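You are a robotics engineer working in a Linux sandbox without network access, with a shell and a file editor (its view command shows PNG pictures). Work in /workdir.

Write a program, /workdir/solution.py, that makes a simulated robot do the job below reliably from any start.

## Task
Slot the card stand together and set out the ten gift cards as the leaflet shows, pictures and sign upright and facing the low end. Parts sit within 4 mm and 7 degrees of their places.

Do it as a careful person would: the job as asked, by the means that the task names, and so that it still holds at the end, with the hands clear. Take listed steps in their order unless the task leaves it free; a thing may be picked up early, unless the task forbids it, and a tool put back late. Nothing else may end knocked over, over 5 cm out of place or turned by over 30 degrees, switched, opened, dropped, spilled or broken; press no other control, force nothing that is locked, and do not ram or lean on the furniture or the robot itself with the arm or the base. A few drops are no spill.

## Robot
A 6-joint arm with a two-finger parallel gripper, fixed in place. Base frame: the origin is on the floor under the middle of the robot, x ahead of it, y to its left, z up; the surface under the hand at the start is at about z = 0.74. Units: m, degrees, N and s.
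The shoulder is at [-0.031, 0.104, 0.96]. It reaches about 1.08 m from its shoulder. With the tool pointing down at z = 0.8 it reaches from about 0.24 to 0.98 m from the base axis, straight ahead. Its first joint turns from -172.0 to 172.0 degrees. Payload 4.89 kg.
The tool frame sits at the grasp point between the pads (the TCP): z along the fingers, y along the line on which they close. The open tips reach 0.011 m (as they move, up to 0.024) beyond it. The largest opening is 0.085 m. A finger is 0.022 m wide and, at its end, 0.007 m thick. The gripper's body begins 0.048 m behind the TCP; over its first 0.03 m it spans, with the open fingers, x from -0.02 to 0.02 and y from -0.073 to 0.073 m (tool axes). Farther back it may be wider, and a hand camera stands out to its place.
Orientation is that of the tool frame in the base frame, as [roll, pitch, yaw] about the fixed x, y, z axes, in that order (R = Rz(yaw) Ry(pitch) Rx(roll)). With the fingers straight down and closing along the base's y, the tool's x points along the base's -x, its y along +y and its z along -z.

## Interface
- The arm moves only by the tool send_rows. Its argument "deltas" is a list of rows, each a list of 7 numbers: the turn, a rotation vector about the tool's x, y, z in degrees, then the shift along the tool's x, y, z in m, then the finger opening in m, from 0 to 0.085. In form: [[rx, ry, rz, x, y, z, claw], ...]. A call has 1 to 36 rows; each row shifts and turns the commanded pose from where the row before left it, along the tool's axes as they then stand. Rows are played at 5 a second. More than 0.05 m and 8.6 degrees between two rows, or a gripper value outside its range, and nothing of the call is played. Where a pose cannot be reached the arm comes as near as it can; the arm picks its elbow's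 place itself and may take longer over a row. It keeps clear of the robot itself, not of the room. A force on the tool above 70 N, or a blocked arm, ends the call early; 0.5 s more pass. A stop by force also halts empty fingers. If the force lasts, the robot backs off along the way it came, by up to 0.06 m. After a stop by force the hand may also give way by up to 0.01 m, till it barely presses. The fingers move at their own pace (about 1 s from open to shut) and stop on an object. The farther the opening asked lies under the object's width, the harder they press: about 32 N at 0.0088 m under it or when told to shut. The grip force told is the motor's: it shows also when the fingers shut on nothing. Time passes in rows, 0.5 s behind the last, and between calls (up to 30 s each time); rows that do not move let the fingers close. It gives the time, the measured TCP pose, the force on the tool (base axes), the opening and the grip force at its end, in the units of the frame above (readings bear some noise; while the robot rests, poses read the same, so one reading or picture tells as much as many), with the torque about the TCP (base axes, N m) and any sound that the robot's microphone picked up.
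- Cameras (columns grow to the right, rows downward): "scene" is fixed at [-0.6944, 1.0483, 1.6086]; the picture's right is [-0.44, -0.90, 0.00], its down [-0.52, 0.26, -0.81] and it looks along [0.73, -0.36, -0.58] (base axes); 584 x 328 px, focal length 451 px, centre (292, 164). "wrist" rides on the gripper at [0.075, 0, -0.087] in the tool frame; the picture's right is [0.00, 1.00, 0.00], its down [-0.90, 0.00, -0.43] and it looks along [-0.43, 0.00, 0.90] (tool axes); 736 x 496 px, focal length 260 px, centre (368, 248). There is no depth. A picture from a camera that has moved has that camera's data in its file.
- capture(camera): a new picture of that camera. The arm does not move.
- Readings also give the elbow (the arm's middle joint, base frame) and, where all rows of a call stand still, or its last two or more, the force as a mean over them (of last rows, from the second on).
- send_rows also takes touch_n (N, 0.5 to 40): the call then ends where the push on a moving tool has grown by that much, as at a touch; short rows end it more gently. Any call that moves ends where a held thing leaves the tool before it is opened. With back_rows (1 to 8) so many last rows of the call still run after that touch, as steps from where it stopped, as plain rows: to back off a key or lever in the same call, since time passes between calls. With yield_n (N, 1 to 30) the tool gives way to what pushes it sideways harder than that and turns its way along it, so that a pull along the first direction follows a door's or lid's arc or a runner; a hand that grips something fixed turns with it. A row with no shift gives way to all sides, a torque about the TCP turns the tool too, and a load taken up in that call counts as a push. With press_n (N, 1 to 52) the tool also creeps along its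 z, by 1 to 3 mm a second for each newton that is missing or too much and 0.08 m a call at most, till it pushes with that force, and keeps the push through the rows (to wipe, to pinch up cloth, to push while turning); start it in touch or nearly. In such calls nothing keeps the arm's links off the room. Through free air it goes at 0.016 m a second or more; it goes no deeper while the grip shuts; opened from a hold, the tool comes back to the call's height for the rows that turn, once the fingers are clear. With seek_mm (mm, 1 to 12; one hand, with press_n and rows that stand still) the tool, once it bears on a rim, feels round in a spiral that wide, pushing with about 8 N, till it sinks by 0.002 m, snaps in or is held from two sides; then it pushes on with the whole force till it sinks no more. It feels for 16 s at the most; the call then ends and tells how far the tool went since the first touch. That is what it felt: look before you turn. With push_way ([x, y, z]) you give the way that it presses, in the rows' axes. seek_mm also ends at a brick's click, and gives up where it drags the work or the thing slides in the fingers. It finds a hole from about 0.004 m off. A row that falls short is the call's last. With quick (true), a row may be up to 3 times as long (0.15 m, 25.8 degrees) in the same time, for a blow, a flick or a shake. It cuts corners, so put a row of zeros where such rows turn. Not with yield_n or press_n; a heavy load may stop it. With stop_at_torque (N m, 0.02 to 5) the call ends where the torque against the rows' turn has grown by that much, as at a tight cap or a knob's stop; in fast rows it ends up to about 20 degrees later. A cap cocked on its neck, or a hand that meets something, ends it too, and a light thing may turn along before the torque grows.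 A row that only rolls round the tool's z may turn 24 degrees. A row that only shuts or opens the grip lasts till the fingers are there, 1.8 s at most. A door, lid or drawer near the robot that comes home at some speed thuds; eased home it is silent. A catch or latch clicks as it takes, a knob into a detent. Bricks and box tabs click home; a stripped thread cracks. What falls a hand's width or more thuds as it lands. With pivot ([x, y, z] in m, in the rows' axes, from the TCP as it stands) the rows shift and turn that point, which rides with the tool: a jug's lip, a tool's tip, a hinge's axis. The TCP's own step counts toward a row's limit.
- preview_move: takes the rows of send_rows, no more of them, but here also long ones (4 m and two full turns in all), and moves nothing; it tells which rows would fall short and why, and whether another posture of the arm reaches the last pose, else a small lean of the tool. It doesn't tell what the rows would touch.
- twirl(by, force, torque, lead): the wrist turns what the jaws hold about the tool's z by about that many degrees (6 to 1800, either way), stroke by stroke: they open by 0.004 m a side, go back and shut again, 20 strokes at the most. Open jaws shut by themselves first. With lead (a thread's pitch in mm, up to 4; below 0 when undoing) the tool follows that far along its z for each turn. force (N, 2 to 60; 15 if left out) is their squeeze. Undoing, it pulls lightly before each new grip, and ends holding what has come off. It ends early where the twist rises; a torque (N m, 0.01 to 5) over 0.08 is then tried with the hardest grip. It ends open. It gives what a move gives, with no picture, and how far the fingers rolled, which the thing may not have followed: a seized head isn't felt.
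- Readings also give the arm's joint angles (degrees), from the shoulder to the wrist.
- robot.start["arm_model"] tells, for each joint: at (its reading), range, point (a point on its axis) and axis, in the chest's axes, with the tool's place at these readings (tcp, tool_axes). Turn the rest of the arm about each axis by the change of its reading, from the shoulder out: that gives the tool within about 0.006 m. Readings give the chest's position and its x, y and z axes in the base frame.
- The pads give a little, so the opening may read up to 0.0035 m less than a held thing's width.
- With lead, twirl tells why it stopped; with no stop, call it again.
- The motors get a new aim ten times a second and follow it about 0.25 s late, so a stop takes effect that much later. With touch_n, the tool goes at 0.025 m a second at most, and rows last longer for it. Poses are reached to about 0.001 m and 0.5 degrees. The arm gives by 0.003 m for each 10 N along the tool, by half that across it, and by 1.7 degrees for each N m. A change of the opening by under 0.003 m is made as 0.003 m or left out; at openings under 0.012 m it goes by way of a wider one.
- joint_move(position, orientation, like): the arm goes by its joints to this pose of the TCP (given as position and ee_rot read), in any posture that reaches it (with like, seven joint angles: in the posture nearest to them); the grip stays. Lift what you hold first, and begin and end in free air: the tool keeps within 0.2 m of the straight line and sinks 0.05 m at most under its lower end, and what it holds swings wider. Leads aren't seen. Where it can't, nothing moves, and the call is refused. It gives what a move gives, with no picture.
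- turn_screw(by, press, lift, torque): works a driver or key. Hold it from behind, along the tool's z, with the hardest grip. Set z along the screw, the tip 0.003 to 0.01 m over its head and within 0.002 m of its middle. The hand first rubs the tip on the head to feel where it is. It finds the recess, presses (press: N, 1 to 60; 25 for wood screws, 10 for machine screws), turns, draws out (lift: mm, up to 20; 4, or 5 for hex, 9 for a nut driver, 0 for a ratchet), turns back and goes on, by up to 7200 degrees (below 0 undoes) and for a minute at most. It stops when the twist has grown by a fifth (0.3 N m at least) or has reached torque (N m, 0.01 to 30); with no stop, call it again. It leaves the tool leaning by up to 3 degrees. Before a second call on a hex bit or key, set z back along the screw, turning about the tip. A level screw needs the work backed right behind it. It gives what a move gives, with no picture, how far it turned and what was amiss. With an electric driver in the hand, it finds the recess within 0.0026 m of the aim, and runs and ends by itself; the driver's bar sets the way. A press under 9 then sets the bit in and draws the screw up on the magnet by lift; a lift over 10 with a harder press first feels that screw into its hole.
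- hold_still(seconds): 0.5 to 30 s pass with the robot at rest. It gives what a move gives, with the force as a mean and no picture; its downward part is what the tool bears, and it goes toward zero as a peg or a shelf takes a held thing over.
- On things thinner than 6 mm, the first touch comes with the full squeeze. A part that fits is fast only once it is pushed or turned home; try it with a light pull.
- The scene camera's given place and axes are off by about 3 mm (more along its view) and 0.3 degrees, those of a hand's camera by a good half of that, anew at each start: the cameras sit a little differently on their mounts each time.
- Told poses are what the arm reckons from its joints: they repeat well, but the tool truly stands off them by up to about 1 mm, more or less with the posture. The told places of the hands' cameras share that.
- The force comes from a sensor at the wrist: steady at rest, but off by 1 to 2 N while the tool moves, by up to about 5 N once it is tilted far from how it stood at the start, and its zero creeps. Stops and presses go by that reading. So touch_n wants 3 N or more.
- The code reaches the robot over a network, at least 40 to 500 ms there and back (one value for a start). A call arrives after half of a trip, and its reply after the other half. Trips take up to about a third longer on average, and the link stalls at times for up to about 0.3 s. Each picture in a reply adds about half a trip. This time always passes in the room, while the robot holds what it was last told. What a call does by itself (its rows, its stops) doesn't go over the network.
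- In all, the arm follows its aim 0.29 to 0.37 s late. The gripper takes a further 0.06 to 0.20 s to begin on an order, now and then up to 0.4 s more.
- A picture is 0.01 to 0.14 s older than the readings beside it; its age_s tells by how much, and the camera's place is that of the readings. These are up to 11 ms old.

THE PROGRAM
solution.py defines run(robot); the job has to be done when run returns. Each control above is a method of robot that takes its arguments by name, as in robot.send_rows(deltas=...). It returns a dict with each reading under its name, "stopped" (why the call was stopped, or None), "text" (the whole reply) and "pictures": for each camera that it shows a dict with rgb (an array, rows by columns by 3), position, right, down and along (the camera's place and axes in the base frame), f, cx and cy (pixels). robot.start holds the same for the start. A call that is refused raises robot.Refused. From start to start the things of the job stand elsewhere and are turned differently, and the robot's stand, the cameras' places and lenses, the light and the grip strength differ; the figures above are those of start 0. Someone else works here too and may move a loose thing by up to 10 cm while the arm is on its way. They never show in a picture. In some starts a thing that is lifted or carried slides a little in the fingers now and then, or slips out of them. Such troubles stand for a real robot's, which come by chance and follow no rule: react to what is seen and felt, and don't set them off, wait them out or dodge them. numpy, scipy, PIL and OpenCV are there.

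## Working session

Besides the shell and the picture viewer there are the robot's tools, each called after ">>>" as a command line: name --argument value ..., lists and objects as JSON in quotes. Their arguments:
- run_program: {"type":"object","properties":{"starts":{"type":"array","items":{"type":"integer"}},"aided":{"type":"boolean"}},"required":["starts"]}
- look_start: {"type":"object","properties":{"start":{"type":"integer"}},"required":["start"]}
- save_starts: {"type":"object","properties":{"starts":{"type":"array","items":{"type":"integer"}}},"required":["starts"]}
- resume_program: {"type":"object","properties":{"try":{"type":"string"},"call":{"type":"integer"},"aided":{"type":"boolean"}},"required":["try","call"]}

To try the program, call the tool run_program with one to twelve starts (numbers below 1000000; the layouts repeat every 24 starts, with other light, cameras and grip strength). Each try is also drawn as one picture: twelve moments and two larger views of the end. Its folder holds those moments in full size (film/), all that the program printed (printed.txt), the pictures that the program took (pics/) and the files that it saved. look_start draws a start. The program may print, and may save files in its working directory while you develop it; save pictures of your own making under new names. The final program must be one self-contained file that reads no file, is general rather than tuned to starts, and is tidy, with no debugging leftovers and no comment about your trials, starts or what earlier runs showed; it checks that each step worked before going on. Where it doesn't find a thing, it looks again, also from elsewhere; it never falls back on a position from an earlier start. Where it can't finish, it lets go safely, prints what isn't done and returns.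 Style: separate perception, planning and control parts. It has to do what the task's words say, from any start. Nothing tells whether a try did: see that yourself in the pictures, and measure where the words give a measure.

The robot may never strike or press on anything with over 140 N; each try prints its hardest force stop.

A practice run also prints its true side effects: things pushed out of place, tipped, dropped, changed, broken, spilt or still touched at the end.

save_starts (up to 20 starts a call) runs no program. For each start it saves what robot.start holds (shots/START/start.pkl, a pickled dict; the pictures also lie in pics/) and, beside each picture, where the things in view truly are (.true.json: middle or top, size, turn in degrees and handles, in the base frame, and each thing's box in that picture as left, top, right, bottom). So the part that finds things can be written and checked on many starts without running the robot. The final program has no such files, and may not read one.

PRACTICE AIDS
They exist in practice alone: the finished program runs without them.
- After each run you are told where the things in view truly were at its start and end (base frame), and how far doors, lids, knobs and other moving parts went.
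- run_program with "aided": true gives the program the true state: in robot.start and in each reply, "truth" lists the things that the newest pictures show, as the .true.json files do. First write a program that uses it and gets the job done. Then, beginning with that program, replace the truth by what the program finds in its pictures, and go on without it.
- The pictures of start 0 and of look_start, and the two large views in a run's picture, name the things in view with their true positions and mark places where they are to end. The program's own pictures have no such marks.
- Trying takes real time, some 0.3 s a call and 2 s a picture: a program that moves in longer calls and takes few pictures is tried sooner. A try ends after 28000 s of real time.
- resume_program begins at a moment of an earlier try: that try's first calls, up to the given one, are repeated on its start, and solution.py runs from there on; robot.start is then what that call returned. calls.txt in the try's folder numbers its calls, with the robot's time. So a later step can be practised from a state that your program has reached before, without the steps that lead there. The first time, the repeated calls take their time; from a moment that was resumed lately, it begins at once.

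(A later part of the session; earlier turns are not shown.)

```bash
cd /workdir && cat src/m6_job.py
```

```text
# ======================================================================================
# The job
# ======================================================================================

class Workplace:
    """What is known of the kit, and moves of the hand that keep clear of it."""

    def __init__(self, robot):
        self.arm = Arm(robot)
        self.first_views = [View(robot.start["pictures"]["scene"]), self.arm.view_of(robot.start["pictures"]["wrist"])]
        self.kit, self.board, self.parts = None, None, []
        self.held, self.grip = None, None       # the part in the hand, and its pose in the tool's frame

    def list_parts(self):
        """The parts in the leaflet's order, each with its seat."""
        sides = [Side(f"{name} side", SIDE, self.kit @ holder, [self.board], shift(x, SIDE_Y) @ turn(Z, 90))
                 for name, holder, x in zip(("left", "right"), SIDE_HOLDERS, (-SIDE_X, SIDE_X))]
        rails, cards = [], []
        for (name, colours), (middle, height) in zip(LEAFLET, STEPS[::-1]):
            place = shift(SLACK / 2, SIDE_Y + middle - SLACK, height + RAIL_HEIGHT - Rail.rim)
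            rails.append(Rail(name, RAILS[name], None, [self.board, *sides], place))
            cards += [Card(colour, [rails[-1]], shift(x, 0, -SLOT_DEPTH))
                      for colour, x in zip(colours, slot_places(len(colours)))]
        toppers = [Topper(f"{name} butterfly", TOPPER, self.kit @ holder, [rails[0]], shift(x, 0, -SOCKET_DEPTH))
                   for name, holder, x in zip(("left", "right"), TOPPER_HOLDERS, (-SOCKET_X, SOCKET_X))]
        sign = Sign("sign", SIGN, self.kit @ SIGN_HOLDER, [self.board], shift(0, SIGN_Y, -SIGN_DEPTH))
        self.parts = [*sides, *rails, *cards, *toppers, sign]

    def others(self, *parts):
        return [other for other in (self.board, *self.parts) if other.pose is not None and other not in parts]

    def solids(self, without=None):
        return [*fixtures(self.kit), *(part.solid() for part in self.others(without))]

    def room(self, *without):
        obstacles = [part.obstacle() for part in self.others(*without)]
        suspected = [Solid(pose, part.shape.boxes, ()) for part in self.parts if part.pose is None for pose in part.suspected]
        return Room(self.arm.kinematics, self.kit, [*fixtures(self.kit), *obstacles], suspected)

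    def place_of(self, pose, point=(0, 0, 0)):
        return apply(inverse(self.kit) @ pose, point)

    def free_holders(self, part):
        """The holders for this kind of part in which nothing else stands or lies, the nearest to the stand first."""
        others = Blocks([other.solid() for other in self.others(part)])
        holders = sorted(part.holders, key=lambda holder: np.linalg.norm(holder[:3, 3] - (0, -100, 0)))
        return [self.kit @ holder for holder in holders if others.gaps(part.shape.blocks, self.kit @ holder).min() > 4]

    def slots(self, part):
        """Where the part could be standing."""
        return [*self.free_holders(part), *([part.seat()] if part.bearers[0].pose is not None else [])]

    def lose(self, part, pose):
        part.pose, part.done, part.suspected = None, False, [pose, *self.slots(part)]
        part.last_seen = np.minimum(self.place_of(pose, part.shape.middle), (np.inf, np.inf, 30.0))

    def travel(self, goal):
        points = hand_points(self.arm.claw)
        if self.held:
            sagging = [inverse(end) @ raised(end, -0.6 * self.held.sag) @ self.grip for end in (self.arm.aim, goal)]
            points = np.concatenate([points, *(apply(pose, self.held.shape.skin) for pose in sagging)])
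        self.arm.sweep(self.room(self.held).route(self.arm.aim, goal, points), goal)


class Scout(Workplace):
    """Finds the kit and its parts."""

    def look_from(self, tool):
        self.travel(raised(tool, self.room().lift(tool, hand_points(self.arm.claw))))
        return self.arm.look()

    def look_at(self, part, pose, tool):
        """A picture from over a grasp, shifted toward the stand's front so that a plate shows its face."""
        toward = np.sign(apply(inverse(pose) @ self.kit, (0, -400, 0))[1])
        return self.look_from(shift(*pose[:3, 1] * toward * part.aside + Z * HOVER) @ tool)

    def look_around(self, place):
        self.arm.claw = 85.0
        tools = list(itertools.islice(self.room().viewpoints(place), 4))
        return [self.look_from(tool) for tool in sorted(tools, key=self.arm.kinematics.roll)]

    def find_kit(self):
        arm, views = self.arm, self.first_views
        arm.claw = 85.0
        for _ in range(3):
            rough, score = find_tray(views)
            arm.move(raised(arm.aim, max(0.0, rough[2, 3] + 240 - arm.aim[2, 3])), hand_pose(rough, 0, -30, 260))
            views = [arm.look()]
            found = find_board(views[0], rough)
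            note('tray', score, found.support)
            if found.support > 0.5:
                for place in ((-30, 0, 150, 0, 0), (0, -10, 130, -90, 15), (0, 20, 160, -90, -12), (30, 0, 150, 180, 0)):
                    arm.move(hand_pose(found.pose, *place))
                    views.append(arm.look())
                sides = [Solid(found.pose @ holder, SIDE.boxes, ANY) for holder in SIDE_HOLDERS]
                fit, arm.mount_error = calibrate(views, found.pose, sides)
                note('calibrated', fit.support, twist_of(arm.mount_error))
                if fit.support > 0.7:
                    self.kit, self.board = fit.pose, Part("base", BOARD, fit.pose)
                    self.board.done, arm.white = True, board_white(views, self.kit, sides)
                    return
                arm.mount_error = np.eye(4)
            views = [views[0], arm.look_from_afar()]
        raise Setback("the tray with the base was not found")

    def survey_cards(self):
        """Notes which card stands in which holder."""
        holders, solids, best = [self.kit @ holder for holder in CARD_HOLDERS], self.solids(), (-1.0, [])
        for place in ((-285, -200, 200, -90, -15), (-285, -130, 220, -90, -15), (-240, -220, 230, -90, -20)):
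            names, share = name_cards(self.look_from(hand_pose(self.kit, *place)), holders, solids)
            best = max(best, (share, names))
            note('cards', names, share)
            if share > 0.4:
                break
        for name, holder in zip(best[1], holders):
            next(part for part in self.parts if part.name == f"{name} card").pose = holder @ turn(X, -4)

    def survey_rails(self, rails):
        """Finds those of the rails that lie upright on the mat."""
        self.arm.claw = 85.0
        for place in ((250, -30, 190), (200, -60, 200, 0), (100, -120, 210)):
            missing = {rail.name: rail for rail in rails if rail.pose is None}
            if missing:
                view = self.look_from(hand_pose(self.kit, *place))
                for name, pose in find_rails(view, self.kit, missing, self.solids()).items():
                    missing[name].pose = pose

    def take_stock(self):
        self.find_kit()
        self.list_parts()
        self.survey_cards()
        rails = [part for part in self.parts if isinstance(part, Rail)]
        for rail in rails:
            self.lose(rail, self.kit @ shift(250, -60))
        self.survey_rails(rails)

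    def recognise(self, part, view, pose):
        """Measures a part that should stand at about this pose; if it doesn't, its place is unknown."""
        solids = self.solids(part)
        fit, evidence = measure(view, part.shape, part.colours, pose, part.play, part.wobbles, solids, part.reaches)
        note('   recognise', part.name, 'v', view.index, 'edges %.2f %.2f' % (fit.share, fit.support), 'evidence %.2f' % evidence)
        if fit.share < 0.45 or fit.share + evidence < 0.8:
            self.lose(part, pose)
            raise Setback("it is not where it should be")
        part.pose = fit.pose
        if part.printed and part.face is None:
            part.face = face_of([view], part.shape, part.pose, solids)
        note_truth(self, part)

    def audit(self, views, found=None):
        """Gives up for lost those parts that the views should show, but don't."""
        for part in self.parts:
            if part.pose is not None and part is not found and is_missing(views, part.shape, part.colours, part.pose, self.solids(part), part.name):
                print(f"{part.name}: it is no longer where it was")
                self.lose(part, part.pose)

    def search(self, part):
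        """Looks for a part around the place where it was last seen, and then all over the tray."""
        everywhere = [(-290, -50, 0), (-100, -50, 0), (100, -50, 0), (290, -50, 0), (0, 90, 0)]
        places = [part.last_seen, *sorted(everywhere, key=lambda place: np.linalg.norm(place - part.last_seen))]
        for place in places:
            for _ in range(2):
                views, solids = self.look_around(place), self.solids()
                fit, share = find_loose(views, part.outline, part.colours, solids, self.kit, place, part.suspected)
                note_found(self, part, views, solids, place, fit, share)
                if share < 0.15:
                    break
                middle = self.place_of(fit.pose, part.shape.middle)
                if np.linalg.norm((middle - place)[:2]) < 80 and fit.share > 0.55:
                    part.pose, part.oriented = part.orient(views, fit.pose, solids)
                    note_truth(self, part)
                    self.audit(views, part)
                    return
                place = np.minimum(middle, (np.inf, np.inf, 30.0))
            if isinstance(part, Rail) and place is part.last_seen:
                self.survey_rails([part])
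                if part.pose is not None:
                    return
        raise Setback("it was not found")


class Fitter(Scout):
    """Takes parts and sets them into their slots."""

    def slot_of(self, part):
        """The slot that the part stands in, if it does."""
        return next((slot for slot in self.slots(part) if slant(part.pose[:3, 2]) < 13
                     and np.linalg.norm(difference(slot, part.pose)[:3]) < 4), None)

    def is_settled(self, part):
        """Whether the part stands the right way up in a slot or, if it has no holders, lies level."""
        if part.holders:
            return part.oriented and self.slot_of(part) is not None
        return slant(part.pose[:3, 2]) < 3

    def stance(self, part):
        """The part's pose once the fingers have closed on it: they tip it upright in a slot."""
        if part.holders and self.slot_of(part) is not None:
            return part.pose @ turn(X, -difference(upright(part.pose), part.pose)[3])
        return part.pose

    def look_again(self, part, pick):
        """The pick, corrected by a last look at a part that stands in a slot or lies level on the mat."""
        self.arm.claw = pick.opening
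        self.recognise(part, self.look_at(part, pick.start, pick.tool), pick.start)
        start = self.stance(part)
        tool = start @ pick.grasp.tool
        if np.linalg.norm(difference(pick.tool, tool)[:3]) > 6:
            raise Setback("it has moved")
        return pick._replace(start=start, tool=tool)

    def close_on(self, part, pose, grasp, leeway=0.0):
        """Grips the part at this pose; the pads centre it, but along them it stays where it is."""
        arm = self.arm
        arm.grip(0)
        note('   gripped', arm.opening, arm.force)
        self.held, self.grip = part, inverse(arm.pose) @ pose
        self.check_grip(grasp.width, leeway)
        off = difference(arm.pose, pose @ grasp.tool) * (1, 0, 1, 0, 1, 0)
        self.grip, arm.holding = twist(off) @ inverse(grasp.tool), grasp.width

    def check_grip(self, width, leeway=0.0):
        slack = 0.4 + 0.12 * width
        if not width - slack < self.arm.opening < width + slack + leeway:
            self.arm.holding = None
            raise Setback("the fingers did not close on it")

    def reach_round(self, part, pick):
        """Comes in along the fingers, till they are on both sides of the part."""
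        arm = self.arm
        arm.claw = pick.opening
        note('   grasp', twist_of(pick.grasp.tool), arm.claw, 'way', pick.way[-1], len(pick.way), pick.loosely)
        self.travel(pick.tool @ shift(z=-HOVER))
        part.failures.append(pick.tool)
        if arm.feel(pick.tool, limit=6, step=4) and difference(arm.pose, pick.tool)[2] > 2.5:
            self.lose(part, pick.start)
            raise Setback("the fingers met something on their way to it")

    def take(self, part, pick):
        """Grips the part, lets it swing into line with the fingers if it lies askew, and takes it free."""
        arm, settled = self.arm, self.is_settled(part)
        self.reach_round(part, pick)
        *swing, free = shifted(arm.aim, pick.way)
        if swing and pick.loosely:
            arm.feel(*swing, limit=8, step=4)
        start = arm.aim @ inverse(pick.grasp.tool) if swing else pick.start
        self.close_on(part, start, pick.grasp, 0.0 if settled else pick.opening)
        if swing and not pick.loosely:
            arm.feel(*swing, limit=10, step=4)
        if settled:
            arm.move(free, step=6, rest=0)
        elif arm.feel(free, limit=8, step=4) and np.linalg.norm(difference(arm.pose, free)[:3]) > 5:
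            arm.holding = None
            raise Setback("it is caught")
        note('   lifted', arm.opening)
        self.check_grip(pick.grasp.width, 0.5)
        part.failures = []

    def tool_for(self, seat, x=0.0, y=0.0, z=0.0):
        """The tool's pose with the held part on its way into the seat."""
        return self.held.entering(seat, x, y, z) @ inverse(self.grip)

    def offset_from(self, seat):
        return apply(inverse(seat), (self.arm.pose @ self.grip)[:3, 3]) - apply(inverse(seat), self.held.entering(seat)[:3, 3])

    def check_seat(self, part):
        """Measures, from just over the seat, what bears the part; and how a rail sits in the fingers."""
        view, bearer = self.arm.look(), part.bearers[0]
        if isinstance(part, Rail):
            pivot = apply(inverse(self.grip), (0, 0, tip_reach(RAIL_WIDTH) - 4))
            fit = fit_shape([view], part.shape, view.tool @ self.grip, (1.5, 0.15, 4, 0.2, 2, 0.15),
                            self.solids(part), (9, 7, 5, 3, 2, 2), pivot=pivot)
            if fit.share > 0.6:
                self.grip = inverse(view.tool) @ fit.pose
        part.pose = view.tool @ self.grip
        note_truth(self, part)
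        fit = fit_shape([view], bearer.shape, bearer.pose, (0.7, 0.7, 0.4, 0.1, 0.1, 0.1), self.solids(bearer))
        if fit.share > 0.5:
            bearer.pose = fit.pose

    def press_in(self, seat, *way, limit):
        """Follows offsets from the seat until the held part meets something; returns its offset then."""
        self.arm.feel(*(self.tool_for(seat, *offset) for offset in way), limit=limit)
        note(f'   feel {ncall()}', np.array(way[-1]), '->', self.offset_from(seat), 'F', seat[:3, :3].T @ self.arm.force)
        return self.offset_from(seat)

    def square_up(self, part, seat, rim, level):
        """Presses the held plate onto the rim beside its slot, which levels it and tells how low it hangs."""
        height = max(level + rim + 2, rim + 0.6 * part.sag)
        self.arm.move(self.tool_for(seat, z=height), self.tool_for(seat, y=-7.5, z=height), step=6, rest=0)
        slide = self.press_in(seat, (0, -7.5, rim - 12), limit=part.squaring)[2] - rim
        if slide < -4:
            raise Setback("it found no rim")
        self.grip = self.grip @ shift(z=-slide)
        self.arm.move(self.tool_for(seat, y=-7.5, z=rim + 3), self.tool_for(seat, z=rim + 3), step=4, rest=0)

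    def insert_plate(self, part, seat, rim):
        """Lowers the held part into its slot; where it is blocked, lifts it and tries a little aside."""
        way = []
        for attempt, (x, y) in enumerate([(0.0, 0.0), *part.offsets]):
            way += [(x, y, way[0][2])] if way else []
            level = self.press_in(seat, *way, (x, y, -8), limit=part.press)[2]
            if level < -6.5:
                raise Setback("it found nothing to stand on")
            if level < part.home:
                return level
            way = [(x, y, max(level, rim) + 2.5)]
            if attempt % 12 == 0:
                self.square_up(part, seat, rim, level)
                way = [(0, 0, rim + 3)]
        raise Setback("it does not go in")

    def insert_rail(self, part, seat):
        """Taps the tilted rail along the steps until its notches take both sides, then draws it forward and down."""
        x, y = 4.5, part.setback
        blocked = self.press_in(seat, (x, y, -3), limit=7)[2]
        for offset in part.offsets:
            hooked = self.press_in(seat, (x, y, blocked + 3), (offset, y, blocked + 3), (offset, y, -7), limit=7)[2]
            x = offset
            if hooked < blocked - 3.1:
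                break
        else:
            raise Setback("its notches do not take the sides")
        height = hooked + 0.4
        for along, across in ((0, -0.6), (-0.6, -0.9), (0.6, -0.9), (0, -1.6), (-1.2, -1.0), (1.2, -1.0), (0, -2.2)):
            level = self.press_in(seat, (x, y, height), (offset + along, across, height),
                                  (offset + along, across, -7), limit=7)[2]
            if level < max(hooked - 1.7, 1.2):
                return
            x, y, height = offset + along, across, level + 3.0

    def let_go(self, part):
        arm = self.arm
        arm.grip(arm.holding + 2 * part.release)
        self.held = None
        arm.move(arm.aim @ shift(z=-HOVER), step=8, rest=0)

    def set_in(self, part, stopover):
        """Carries the held part to its seat or to a stopover, sets it in, lets go and looks how it sits."""
        arm, (seat, rim) = self.arm, (part.seat(), part.rim) if stopover is None else (stopover, part.holder_rim)
        self.travel(self.tool_for(seat, y=part.setback, z=rim + part.sag))
        if stopover is None:
            self.check_seat(part)
            seat = part.seat()
            arm.move(self.tool_for(seat, y=part.setback, z=rim + part.sag - 3), step=3, rest=0)
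        if isinstance(part, Rail):
            self.insert_rail(part, seat)
        else:
            level = self.insert_plate(part, seat, rim)
            if isinstance(part, Side):
                # In the same corner of their slots the sides stand as far apart as the rails' notches.
                arm.move(self.tool_for(seat, -SLACK - 0.8, -SLACK - 0.8, level + 0.3), step=1.0)
                seat = seat @ shift(-SLACK, -SLACK)
        part.pose = seat
        self.let_go(part)
        if not part.oriented:
            self.lose(part, seat)
        else:
            self.recognise(part, self.look_at(part, seat, seat @ part.grasps()[0].tool if stopover is not None else seat @ inverse(self.grip)), seat)
            note('released', part.name, part.misplacement(seat), part.sits_in(seat))


class Handler(Fitter):
    """The steps by which a part gets from one place to another."""

    def move(self, part, pick, stopover):
        self.take(part, self.look_again(part, pick) if self.is_settled(part) else pick)
        self.set_in(part, stopover)

    def lower_onto(self, pose):
        """Carries the held part over a pose and lowers it until it touches."""
        self.travel(raised(pose, self.held.sag) @ inverse(self.grip))
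        touched = self.arm.feel(raised(pose, -12) @ inverse(self.grip), limit=4)
        note('   lowered', touched, (self.arm.pose @ self.grip)[2, 3] - pose[2, 3])

    def stand_up(self, part, stands, holder):
        """Stands the held plate on its edges and swings the loose fingers round it, till it can go into the holder."""
        arm = self.arm
        for pose, swing in stands:
            note('   stand', twist_of(inverse(self.kit) @ pose), lean_of(swing[0]), lean_of(swing[-1]))
            self.lower_onto(pose)
            arm.grip(LOOSE)
            tools = [arm.aim, *(pose @ grasp.tool for grasp in swing)]
            arm.follow([tool for a, b in zip(tools, tools[1:]) for tool in arm.kinematics.line(a, b, 10.0, 8.0)])
            self.close_on(part, pose, swing[-1])
        self.set_in(part, holder)

    def retrieve(self, part, pick, stands, holder):
        self.take(part, pick)
        self.stand_up(part, stands, holder)

    def put_down(self, part, pose):
        self.lower_onto(pose)
        self.let_go(part)
        self.lose(part, pose)

    def lay_down(self, part, pick, pose):
        self.take(part, pick)
        self.put_down(part, pose)

    def put_aside(self, part):
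        """Takes a part that did not go in to where it can be gripped afresh."""
        arm, room, holders = self.arm, self.room(part), self.free_holders(part)
        grasp = Grasp(inverse(self.grip), arm.holding)
        arm.move(raised(arm.aim, part.rim + 5), step=6)
        righting = part.stands and plan_righting(room, part, grasp, holders)
        rest = None if righting else plan_rest(room, part, grasp, holders)
        if righting:
            self.stand_up(part, *righting)
        elif rest is not None:
            self.put_down(part, rest)
        else:
            raise Setback("there is no place to put it")

    def back_off(self):
        """After a setback: puts what is held somewhere safe, and draws the hand back."""
        arm, part = self.arm, self.held
        if part and arm.holding:
            try:
                self.put_aside(part)
                return
            except Setback as setback:
                print(f"{part.name}: {setback}")
        if self.held:
            if arm.holding:
                arm.feel(raised(arm.aim, -150), limit=4, step=4)
            self.lose(part, arm.pose @ self.grip)
            self.held = None
        arm.grip(max(arm.claw, arm.opening + 8) if arm.claw < 20 else arm.claw)
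        arm.feel(arm.aim @ shift(z=-25), limit=10, step=5)


class Builder(Handler):
    """Takes the parts one by one to their seats, and picks up what falls."""

    TRIES = 12

    def placing(self, part):
        """The step that takes a settled part to its seat, or nearer to it."""
        stopovers = [holder for holder in self.free_holders(part) if not part.sits_in(holder)]
        plan = plan_move(self.room(part), part, self.stance(part), stopovers)
        return plan and functools.partial(self.move, part, *plan)

    def gathering(self, part, room, margin, due):
        """The step that gets a part from where it has fallen to where it can be taken properly, or to its seat if due."""
        holders = self.free_holders(part)
        if part.stands:
            plan = plan_retrieval(room, part, part.pose, holders, margin)
            if plan:
                return functools.partial(self.retrieve, part, *plan)
        else:
            for target in [None] * due + holders:
                pick = plan_transfer(room, part, part.pose, part.seat() if target is None else target, margin)
                if pick:
                    return functools.partial(self.move, part, pick, target)
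        plan = plan_laying(room, part, holders, margin)
        return plan and functools.partial(self.lay_down, part, *plan)

    def parking(self, part, stray):
        """The step that takes a settled part well away from a stray one."""
        room, start = self.room(part), self.stance(part)
        if not part.holders:
            plan = plan_laying(room, part, [], MARGINS[-1], away_from=stray)
            return plan and functools.partial(self.lay_down, part, *plan)
        holders = sorted(self.free_holders(part), key=lambda holder: -stray.distance(part.shape, holder))
        targets = [holder for holder in holders if stray.distance(part.shape, holder) > stray.distance(part.shape, start) + 30]
        targets += [None] * (not part.done and all(bearer.done for bearer in part.bearers))
        for target in targets:
            pick = plan_transfer(room, part, start, part.seat() if target is None else target, MARGINS[-1])
            if pick:
                return functools.partial(self.move, part, pick, target)
        return None

    def unblocking(self, part, margin, due):
        """The step that takes away one of the fewest parts that keep the hand from a stray one."""
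        near = [other for other in self.others(part, self.board)
                if self.can_spare(other) and part.distance(other.shape, other.pose) < 100]
        near.sort(key=lambda other: (isinstance(other, Rail), part.distance(other.shape, other.pose)))

        def helps(blockers):
            return self.gathering(part, self.room(part, *blockers), margin, due)

        if not near or not helps(near):
            return None
        for other in near[::-1]:
            if helps([blocker for blocker in near if blocker is not other]):
                near.remove(other)
        note('   blockers', [other.name for other in near])
        step = next(filter(None, (self.parking(other, part) for other in near)), None)
        return step and functools.partial(self.unblock, step.args[0], step, part)

    def can_spare(self, part):
        """Whether the part can be taken away and put back: a rail can't, once cards stand on it or in front of it."""
        if isinstance(part, Side) or part.tries >= self.TRIES or not self.is_settled(part):
            return False
        return not (isinstance(part, Rail) and part.done and any(
            isinstance(card, Card) and card.done and card.bearers[0].place[1, 3] <= part.place[1, 3] for card in self.parts))

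    def unblock(self, part, step, stray):
        """Takes a part away from a stray one, which may settle anew."""
        try:
            step()
        finally:
            self.lose(stray, stray.pose)

    def recovery(self, part, due):
        for margin in MARGINS:
            step = self.gathering(part, self.room(part), margin, due) or self.unblocking(part, margin, due)
            if step:
                return step
        return None

    def steps(self):
        """What can be done, the most pressing first: to find what is lost, to gather what has fallen, to go on."""
        left = [part for part in self.parts if not part.done and part.tries < self.TRIES]
        ready = [part for part in left if all(bearer.done for bearer in part.bearers)]
        for part in left:
            if part.pose is None:
                yield functools.partial(self.search, part)
        for part in left:
            if not self.is_settled(part):
                yield self.recovery(part, part in ready[:1])
                note('NO PLAN', part.name, twist_of(inverse(self.kit) @ part.pose))
        for part in ready:
            if self.is_settled(part):
                yield self.placing(part)
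                yield self.recovery(part, True) if not part.holders or not part.sits_in(self.slot_of(part)) else None
                note('NO PLAN (settled)', part.name, twist_of(inverse(self.kit) @ part.pose))
        for part in left:
            if part.failures:
                part.failures = []
                yield functools.partial(self.search, part)

    def work(self):
        """Does the next step; returns whether there was one."""
        for part in self.parts:
            part.done = (all(bearer.done for bearer in part.bearers) and part.oriented and part.sits_in(part.seat()))
        step = next(filter(None, self.steps()), None)
        if step:
            part = step.args[0]
            checkpoint(self)
            note(f'== {part.name} {step.func.__name__} call {ncall()}')
            part.tries += step.func != self.search
            try:
                step()
            except Setback as setback:
                print(f"{(self.held or part).name}: {setback}")
                part.tries += 4 * (step.func == self.search)
                self.back_off()
        return step is not None

    def build(self):
        if self.kit is None:
            self.take_stock()
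        for _ in range(3):
            while self.work():
                pass
            done = [part.done for part in self.parts]
            self.arm.claw = 85.0
            self.audit([self.look_from(hand_pose(self.kit, *place)) for place in ((-60, -150, 200, -90, -20), (60, -150, 200, -90, -20), (0, -10, 260, -90, 0))])
            if done == [part.done for part in self.parts]:
                break
        print("not done:", [part.name for part in self.parts if not part.done])


def run(robot):
    builder = make_builder(robot)
    try:
        builder.build()
    except Setback as setback:
        print("STOP", setback)
        builder.arm.look(); builder.arm.look_from_afar()
```

```bash
cd /workdir && cat src/m1_geometry.py src/m2_kit.py
```

```text
"""Builds the gift card stand of the leaflet and fills it.

Lengths are in mm and angles in degrees; a pose is a 4 x 4 matrix.  The kit's frame has its origin
on the middle of the base board's top, x to the right and y toward the stand's high end.
"""
import collections
import functools
import itertools
import re

import cv2
import numpy as np
from scipy.ndimage import gaussian_filter1d, map_coordinates
from scipy.optimize import linear_sum_assignment
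from scipy.spatial.transform import Rotation

# ======================================================================================
# Geometry
# ======================================================================================

X, Y, Z = np.eye(3)

# Boxes at a pose, with the colours that they show; room that is merely kept clear has none.
Solid = collections.namedtuple("Solid", "pose boxes colours")


def pose_of(rotation=np.eye(3), position=(0, 0, 0)):
    pose = np.eye(4)
    pose[:3, :3], pose[:3, 3] = rotation, position
    return pose


def shift(x=0.0, y=0.0, z=0.0):
    return pose_of(position=(x, y, z))


def turn(axis, angle):
    return twist(np.r_[0, 0, 0, axis * angle])


def twist(step):
    """The pose of six numbers: a shift and a rotation vector."""
    return pose_of(cv2.Rodrigues(np.radians(np.asarray(step[3:], float)))[0], step[:3])


def twist_of(pose):
    return np.r_[pose[:3, 3], Rotation.from_matrix(pose[:3, :3]).as_rotvec(degrees=True)]


def inverse(pose):
    return pose_of(pose[:3, :3].T, -pose[:3, :3].T @ pose[:3, 3])


def apply(pose, points):
    return np.asarray(points, float) @ pose[:3, :3].T + pose[:3, 3]


def difference(reference, pose):
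    """Where a pose stands in the frame of another, as a shift and a rotation vector."""
    return twist_of(inverse(reference) @ pose)


def raised(pose, height):
    return shift(z=height) @ pose


def heading(pose):
    """The turn about the vertical that is left of a pose when its lean is taken out."""
    return np.degrees(np.arctan2(pose[1, 0] - pose[0, 1], pose[0, 0] + pose[1, 1]))


def upright(pose):
    return shift(*pose[:3, 3]) @ turn(Z, heading(pose))


def slant(axis):
    """The angle between a unit vector and the vertical."""
    return np.degrees(np.arccos(np.clip(axis[2], -1, 1)))


def wrap(angle):
    return (angle + 180.0) % 360.0 - 180.0


def box(x, y, z):
    """An axis-parallel box from its three ranges, as its lowest and highest corner."""
    return np.sort(np.array([x, y, z], float), axis=1).T


def corners_of(boxes):
    return np.array([list(itertools.product(*block.T)) for block in boxes])


def hidden(eye, points, solids):
    """Which points are behind one of the solids, seen from eye."""
    covered = np.zeros(len(points), bool)
    for pose, boxes, colours in solids:
        if colours:
            local = inverse(pose)
            origin = apply(local, eye)
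            ray = (apply(local, points) - origin)[:, None, :] + 1e-9
            near, far = (boxes[:, 0] + 0.1 - origin) / ray, (boxes[:, 1] - 0.1 - origin) / ray
            enter, leave = np.minimum(near, far).max(2), np.maximum(near, far).min(2)
            covered |= ((enter < leave) & (enter < 1) & (leave > 0)).any(1)
    return covered


class Blocks:
    """The boxes of some solids, by their middles, axes and half sizes."""

    def __init__(self, solids):
        self.middles = np.concatenate([apply(pose, boxes.mean(1)) for pose, boxes, _ in solids])
        self.axes = np.array([pose[:3, :3] for pose, boxes, _ in solids for _ in boxes])
        self.halves = np.concatenate([(boxes[:, 1] - boxes[:, 0]) / 2 for _, boxes, _ in solids])

    def distances(self, points, which=slice(None)):
        """From each point to each of the boxes."""
        axes = self.axes[which]
        local = np.tensordot(points, axes, (-1, 1)) - np.einsum("bi,bij->bj", self.middles[which], axes)
        return np.linalg.norm(np.maximum(np.abs(local) - self.halves[which], 0), axis=-1)

    def gaps(self, body, poses, reach=8.0):
        """From other blocks at each pose to each of the boxes, up to reach; below zero where they overlap."""
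        poses = np.reshape(poses, (-1, 4, 4))
        middles = body.middles @ np.swapaxes(poses[:, :3, :3], 1, 2) + poses[:, None, :3, 3]
        radii, centre = np.linalg.norm(body.halves, axis=1) + reach, middles.mean((0, 1))
        near = np.flatnonzero(self.distances(centre) < (np.linalg.norm(middles - centre, axis=2) + radii).max())
        pose, own, other = np.nonzero(self.distances(middles, near) < radii[:, None])
        other = near[other]
        into = np.swapaxes(self.axes[other], 1, 2)
        turned, offsets = into @ poses[pose, :3, :3] @ body.axes[own], into @ (middles[pose, own] - self.middles[other])[..., None]
        edges = np.swapaxes(turned, 1, 2)
        crossed = np.cross(np.eye(3)[:, None], edges[:, None]).reshape(-1, 9, 3)
        axes = np.concatenate([np.broadcast_to(np.eye(3), edges.shape), edges, crossed], axis=1)
        apart = (np.abs(axes @ offsets) - np.abs(axes) @ self.halves[other, :, None]
                 - np.abs(axes @ turned) @ body.halves[own, :, None])[..., 0]
        gaps = np.full((len(poses), len(self.middles)), reach)
        np.minimum.at(gaps, (pose, other), ((apart - 1e-6) / (np.linalg.norm(axes, axis=2) + 1e-9)).max(1))
        return gaps


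def shifted(pose, shifts):
    """The pose moved by each of the shifts."""
    poses = np.tile(pose, (len(shifts), 1, 1))
    poses[:, :3, 3] += shifts
    return poses


def skin(solids, spacing):
    """Points all over the faces of the solids."""
    points = []
    for pose, boxes, _ in solids:
        for low, high in boxes:
            ticks = [np.linspace(a, b, int(np.ceil((b - a) / spacing)) + 1) for a, b in zip(low, high)]
            grid = np.stack(np.meshgrid(*ticks), -1).reshape(-1, 3)
            points.append(apply(pose, grid[((grid == low) | (grid == high)).any(1)]))
    return np.concatenate(points)


def tiles_of(boxes, size):
    """Tiles that cover the outside of a set of boxes: their middles, and their normals times their areas."""
    def within(points, blocks):
        return ((points[:, None] > blocks[:, 0]) & (points[:, None] < blocks[:, 1])).all(2).any(1)

    middles, normals = [], []
    for i, block in enumerate(boxes):
        counts = np.ceil((block[1] - block[0]) / size).astype(int)
        pitch = (block[1] - block[0]) / counts
        for axis, end in itertools.product(range(3), range(2)):
            ticks = [low + (np.arange(n) + 0.5) * step for low, n, step in zip(block[0], counts, pitch)]
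            ticks[axis] = [block[end, axis]]
            points, normal = np.array(list(itertools.product(*ticks))), np.eye(3)[axis] * (2 * end - 1)
            points = points[~within(points + 0.01 * normal, boxes) & ~within(points - 0.01 * normal, boxes[:i])]
            middles.append(points)
            normals.append(np.tile(normal * pitch.prod() / pitch[axis], (len(points), 1)))
    return np.concatenate(middles), np.concatenate(normals)


# ======================================================================================
# The kit: its parts, its tray and its leaflet
# ======================================================================================

class Shape:
    """A rigid body: boxes that fill it, and the edges by which it is recognised.

    An edge is (start, end, inward, contrast).  Inward points into the face that the edge bounds;
    contrast is 1 where that face is the brighter side, -1 where it is darker, 0 if either.
    Inside the box named printed its faces may show other colours than its own.
    """

    def __init__(self, boxes, edges, printed=np.zeros((2, 3)), tile=8.0):
        self.boxes, self.edges = np.array(boxes, float), list(edges)
        self.start, self.end, self.inward, self.contrast = (
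            np.array([edge[i] for edge in edges], float) for i in range(4))
        self.tiles, self.normals = tiles_of(self.boxes, tile)
        self.plain = ~((self.tiles > printed[0]) & (self.tiles < printed[1])).all(1)
        self.middle = np.average(self.tiles, axis=0, weights=np.linalg.norm(self.normals, axis=1))
        body = [Solid(np.eye(4), self.boxes, ())]
        self.blocks, self.skin = Blocks(body), skin(body, 6.0)
        self.thickness = np.ptp(self.skin[:, 1])

    def turned(self, axis, angle):
        """A turn about its middle."""
        return shift(*self.middle) @ turn(axis, angle) @ shift(*-self.middle)

    def flips(self):
        return [np.eye(4), *(self.turned(axis, 180) for axis in (X, Y, Z))]


def outline(corners, normal, contrast):
    """The edges of a face whose corners run anticlockwise about its normal."""
    corners = np.array(corners, float)
    return [(a, b, np.cross(normal, b - a) / np.linalg.norm(b - a), contrast)
            for a, b in zip(corners, np.roll(corners, -1, axis=0))]


def rectangle(x, y, z, length, width, contrast):
    corners = [(x + i * length / 2, y + j * width / 2, z) for i, j in ((-1, -1), (1, -1), (1, 1), (-1, 1))]
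    return outline(corners, Z, contrast)


def plate_edges(profile, thickness):
    """The edges of a plate that stands in the x-z plane."""
    front = np.array([(x, -thickness / 2, z) for x, z in profile])
    back = front + Y * thickness
    across = [(a, b, Z, 0) for a, b in zip(front, back)]
    return outline(front, -Y, 0) + outline(back[::-1], Y, 0) + across


def plain_plate(width, thickness, height, **options):
    profile = [(-width / 2, 0), (width / 2, 0), (width / 2, height), (-width / 2, height)]
    return Shape([box((-width / 2, width / 2), (-thickness / 2, thickness / 2), (0, height))],
                 plate_edges(profile, thickness), **options)


PLATE = 6.0                         # thickness of the sides and the sign
SIDE_X, SIDE_Y, SIGN_Y = 100.0, 11.0, -74.0     # the board's slots
SLACK = 0.6                         # between a wooden part and each wall of its slot
TAB_LENGTH, TAB_DEPTH = 90.0, 8.5
STEPS = ((-47.0, 18.0), (0.0, 60.0), (47.0, 102.0))     # middle and height of each step
NOTCH_WIDTH, NOTCH_DEPTH = 25.0, 6.0                    # in each step
RAIL_LENGTH, RAIL_WIDTH, RAIL_HEIGHT, RAIL_NOTCH = 286.0, 24.0, 20.0, 4.0
SLOT_PITCH, SLOT_LENGTH, SLOT_MOUTH, SLOT_DEPTH = 69.0, 66.0, 5.5, 13.0
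SOCKET_X, SOCKET_WIDTH, SOCKET_DEPTH = 127.0, 8.8, 13.0
CARD_WIDTH, CARD_THICKNESS, CARD_HEIGHT = 64.0, 2.0, 89.0
SIGN_LENGTH, SIGN_HEIGHT, SIGN_DEPTH = 160.0, 34.0, 9.0
STEM, WINGSPAN = 7.8, 43.0      # of a butterfly
MAT_Z, TABLE_Z = -12.0, -27.0
MAT_X, MAT_Y = (-393.0, 393.0), (-212.0, 94.0)
SURFACE_HEIGHT = 740.0              # the table's top in the base frame, roughly


def board_shape():
    edges = rectangle(0, 0, 0, 250, 172, 1) + rectangle(0, SIGN_Y, 0, 161.3, 7.2, -1)
    for x in (-SIDE_X, SIDE_X):
        edges += rectangle(x, SIDE_Y, 0, 7.1, 91.3, -1)
    return Shape([box((-125, 125), (-86, 86), (MAT_Z, 0))], edges, tile=20.0)


def side_shape():
    """Origin in the middle of the shoulder over the tab, x toward the high end."""
    ends, half = (-70.0, -23.3, 23.3, 70.0), PLATE / 2
    boxes = [box((-TAB_LENGTH / 2, TAB_LENGTH / 2), (-half, half), (-TAB_DEPTH, 1))]
    top = []
    for (middle, height), low, high in zip(STEPS, ends, ends[1:]):
        left, right, floor = middle - NOTCH_WIDTH / 2, middle + NOTCH_WIDTH / 2, height - NOTCH_DEPTH
        top += [(low, height), (left, height), (left, floor), (right, floor), (right, height), (high, height)]
        boxes += [box((low, ends[-1]), (-half, half), (0, floor)), box((low, left), (-half, half), (0, height)),
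                  box((right, ends[-1]), (-half, half), (0, height))]
    tab = TAB_LENGTH / 2
    bottom = [(ends[0], 0), (-tab, 0), (-tab, -TAB_DEPTH), (tab, -TAB_DEPTH), (tab, 0), (ends[-1], 0)]
    return Shape(boxes, plate_edges(bottom + top[::-1], PLATE))


def slot_places(count):
    return (np.arange(count) - (count - 1) / 2) * SLOT_PITCH


def rail_shape(slots, sockets):
    """Origin in the middle of the top face, x along the rail."""
    edges = rectangle(0, 0, 0, RAIL_LENGTH, RAIL_WIDTH, 1)
    for x in slot_places(slots):
        edges += rectangle(x, 0, 0, SLOT_LENGTH, SLOT_MOUTH, -1)
    for x in (-SOCKET_X, SOCKET_X) if sockets else ():
        edges += rectangle(x, 0, 0, SOCKET_WIDTH, SOCKET_WIDTH, -1)
    half_length, half_width = RAIL_LENGTH / 2, RAIL_WIDTH / 2
    return Shape([box((-half_length, half_length), (-half_width, half_width), (-RAIL_HEIGHT, 0))], edges, tile=12.0)


def topper_shape():
    """Origin under the stem, the wings along x."""
    wing = [(4, 56.5), (7, 53.7), (10.5, 52.8), (14.5, 54.5), (17.2, 59), (17.4, 64), (15.7, 69), (20.3, 77.5),
            (21.7, 82.5), (20, 87), (16.5, 88.5), (10, 85.8), (5, 80.5), (1.5, 75)]
    stem = plain_plate(STEM, STEM, 64.5)
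    wings = plate_edges(wing + [(-x, z) for x, z in wing[::-1]], PLATE)
    half = PLATE / 2
    boxes = [stem.boxes[0], box((-15.5, 15.5), (-half, half), (56.5, 75))]
    boxes += [box((8 * side, 19.5 * side), (-half, half), (76, 84)) for side in (-1, 1)]
    return Shape(boxes, stem.edges + [edge for edge in wings[:-2 * len(wing)] if edge[0][0] * edge[1][0] > 0], tile=5.0)


BOARD, SIDE, TOPPER = board_shape(), side_shape(), topper_shape()
CARD = plain_plate(CARD_WIDTH, CARD_THICKNESS, CARD_HEIGHT, printed=box((-26, 26), (-2, 2), (8, 82)))
SIGN = plain_plate(SIGN_LENGTH, PLATE, SIGN_HEIGHT)
RAIL_HOLES = {"socket rail": (3, True), "four slot rail": (4, False), "three slot rail": (3, False)}
RAILS = {name: rail_shape(*holes) for name, holes in RAIL_HOLES.items()}
BLANK_RAIL = Shape(RAILS["socket rail"].boxes, [
    (a - Z * RAIL_HEIGHT, b - Z * RAIL_HEIGHT, *rest)
    for a, b, *rest in plain_plate(RAIL_LENGTH, RAIL_WIDTH, RAIL_HEIGHT).edges], tile=12.0)

# The tray's holders, as the poses of the parts that stand in them.
SIDE_HOLDERS = (shift(-88, -164.5, 0), shift(88, -164.5, 0) @ turn(Z, 180))
HOLDER_DEPTH = 9.0
CARD_HOLDERS = tuple(shift(x, -183 + 62 * row, -HOLDER_DEPTH) for x in (-235, -335) for row in range(5))
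TOPPER_HOLDERS = (shift(368.6, 11, -HOLDER_DEPTH), shift(368.6, 72, -HOLDER_DEPTH))
SIGN_HOLDER = shift(370, -121.7, -HOLDER_DEPTH) @ turn(Z, -90)
# Where a part can be laid down, as x, y, z and the turn about z.
ON_SIDE_HOLDERS = tuple((x, -167, 0, yaw) for yaw in (0, 90) for x in (-88, 88))
ON_CARD_HOLDERS = tuple((x, -165, 0, 90) for x in (-215, -285))
ON_MAT = tuple((x, -60, MAT_Z, yaw) for yaw in (90, -90) for x in (255, 200, 311))

# Colours by their hue: the logarithms of red over green and of blue over green.
HUES = {"blue": (-0.31, 0.24), "green": (-0.21, -0.30), "red": (0.75, -0.12), "orange": (0.44, -0.61),
        "teal": (-0.64, -0.04), "purple": (0.22, 0.38), "pink": (0.29, 0.08), "yellow": (0.12, -0.70),
        "white": (0.02, -0.02), "black": (0.05, -0.04), "mat": (-0.18, -0.02), "wood": (0.12, -0.25),
        "brown": (0.34, -0.42)}
ANY, WOOD, PRINT = tuple(HUES), ("wood",), ("white", "pink", "wood")
BACKGROUND = ("white", "wood", "brown", "mat")
BOARD_COLOUR = np.array([0.98, 0.85, 0.665])

FIXTURES = (
    ([box(MAT_X, MAT_Y, (TABLE_Z, MAT_Z))], ("mat",)),
    ([box((MAT_X[0] - 6, MAT_X[1] + 6), (MAT_Y[0] - 6, MAT_Y[1] + 6), (TABLE_Z, MAT_Z - 0.01))], ("wood", "brown")),
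    ([box((-135, 135), (-20, 20), (MAT_Z, -2)), box((-20, 20), (-96, 96), (MAT_Z, -2))], ("red", "pink")),
    ([box((358, 382), (-210, -32), (MAT_Z, 0))]
     + [box((x - 54, x + 54), (-177, -152), (MAT_Z, 0)) for x in (-88, 88)]
     + [box((-378, -193), (y - 10, y + 10), (MAT_Z, 0)) for y in range(-183, 66, 62)]
     + [box((356, 381), (y - 12.5, y + 12.5), (MAT_Z, 4)) for y in (11, 72)], WOOD),
    ([box((-520, 440), (-243, 115), (-60, TABLE_Z))], ("white",)),
    ([box((-900, 600), (-250, 500), (-60, TABLE_Z - 0.01))], BACKGROUND),
    # The room of the leaflet, which leans behind the tray.
    ([box((-320, 320), (y, y + 30), (TABLE_Z, TABLE_Z + 1.1 * (y - 100))) for y in range(130, 400, 30)], ()))
GROUND = np.array([FIXTURES[0][0][0], FIXTURES[5][0][0]])
WALL_X = 590.0


def is_over_table(places):
    x, y = places[..., 0], places[..., 1]
    return (x > -560) & (x < 460) & (y > -260) & (y < 230)


def fixtures(kit):
    return [Solid(kit, np.array(boxes), colours) for boxes, colours in FIXTURES]


# The leaflet's steps 3 to 8: the rails from the top step down, and their cards from left to right.
LEAFLET = (("socket rail", ("red", "black", "white")),
           ("four slot rail", ("blue", "purple", "orange", "teal")),
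           ("three slot rail", ("pink", "green", "yellow")))
CARD_COLOURS = [colour for _, colours in LEAFLET for colour in colours]


# ======================================================================================
# The gripper
# ======================================================================================

FINGERS_DOWN = turn(X, 180)
CAMERA = Solid(np.eye(4), box((38, 100), (-22, 22), (-125, -75))[None], ())


def tip_reach(opening):
    """How far the finger tips stand beyond the TCP."""
    return np.sqrt(57.5 ** 2 - (opening / 2 - 5.5) ** 2) - 33.3


def link(start, end, half_width, radius):
    """A bar of the finger linkage between two joints (y, z)."""
    run = np.subtract(end, start)
    pose = shift(0, *start) @ turn(X, np.degrees(np.arctan2(run[1], run[0])))
    return pose, box((-half_width, half_width), (-radius, np.linalg.norm(run) + radius), (-radius, radius))[None]


def gripper_solids(tool, opening):
    face, tip = opening / 2, tip_reach(opening)
    swing = np.arcsin((face - 5.5) / 57.5)
    elbow = (30.6 + 31.7 * np.cos(0.58 - swing), -83.5 + 31.7 * np.sin(0.58 - swing))
    finger = [(np.eye(4), np.array([box((-11, 11), (face, face + 7.5), (tip - 38, tip)),
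                                    box((-8, 8), (face, face + 14), (tip - 48, tip - 6))])),
              link((face + 7.5, tip - 44), (13, -77), 19.5, 6.5),
              link((face + 25.5, tip - 51), elbow, 14, 5.5), link(elbow, (30, -83), 8, 8)]
    body = np.array([box((-20, 20), (-24, 24), (-70, -48)), box((-38, 38), (-42, 42), (-240, -66))])
    fingers = [Solid(tool @ turn(Z, angle) @ pose, boxes, ANY) for angle in (0, 180) for pose, boxes in finger]
    return [*fingers, Solid(tool, body, ANY)]


@functools.lru_cache(maxsize=None)
def hand_blocks(opening):
    """The gripper and its camera, in the tool's frame."""
    return Blocks([*gripper_solids(np.eye(4), opening), CAMERA])


@functools.lru_cache(maxsize=None)
def hand_points(opening):
    return skin([*gripper_solids(np.eye(4), opening), CAMERA], 7.0)
```

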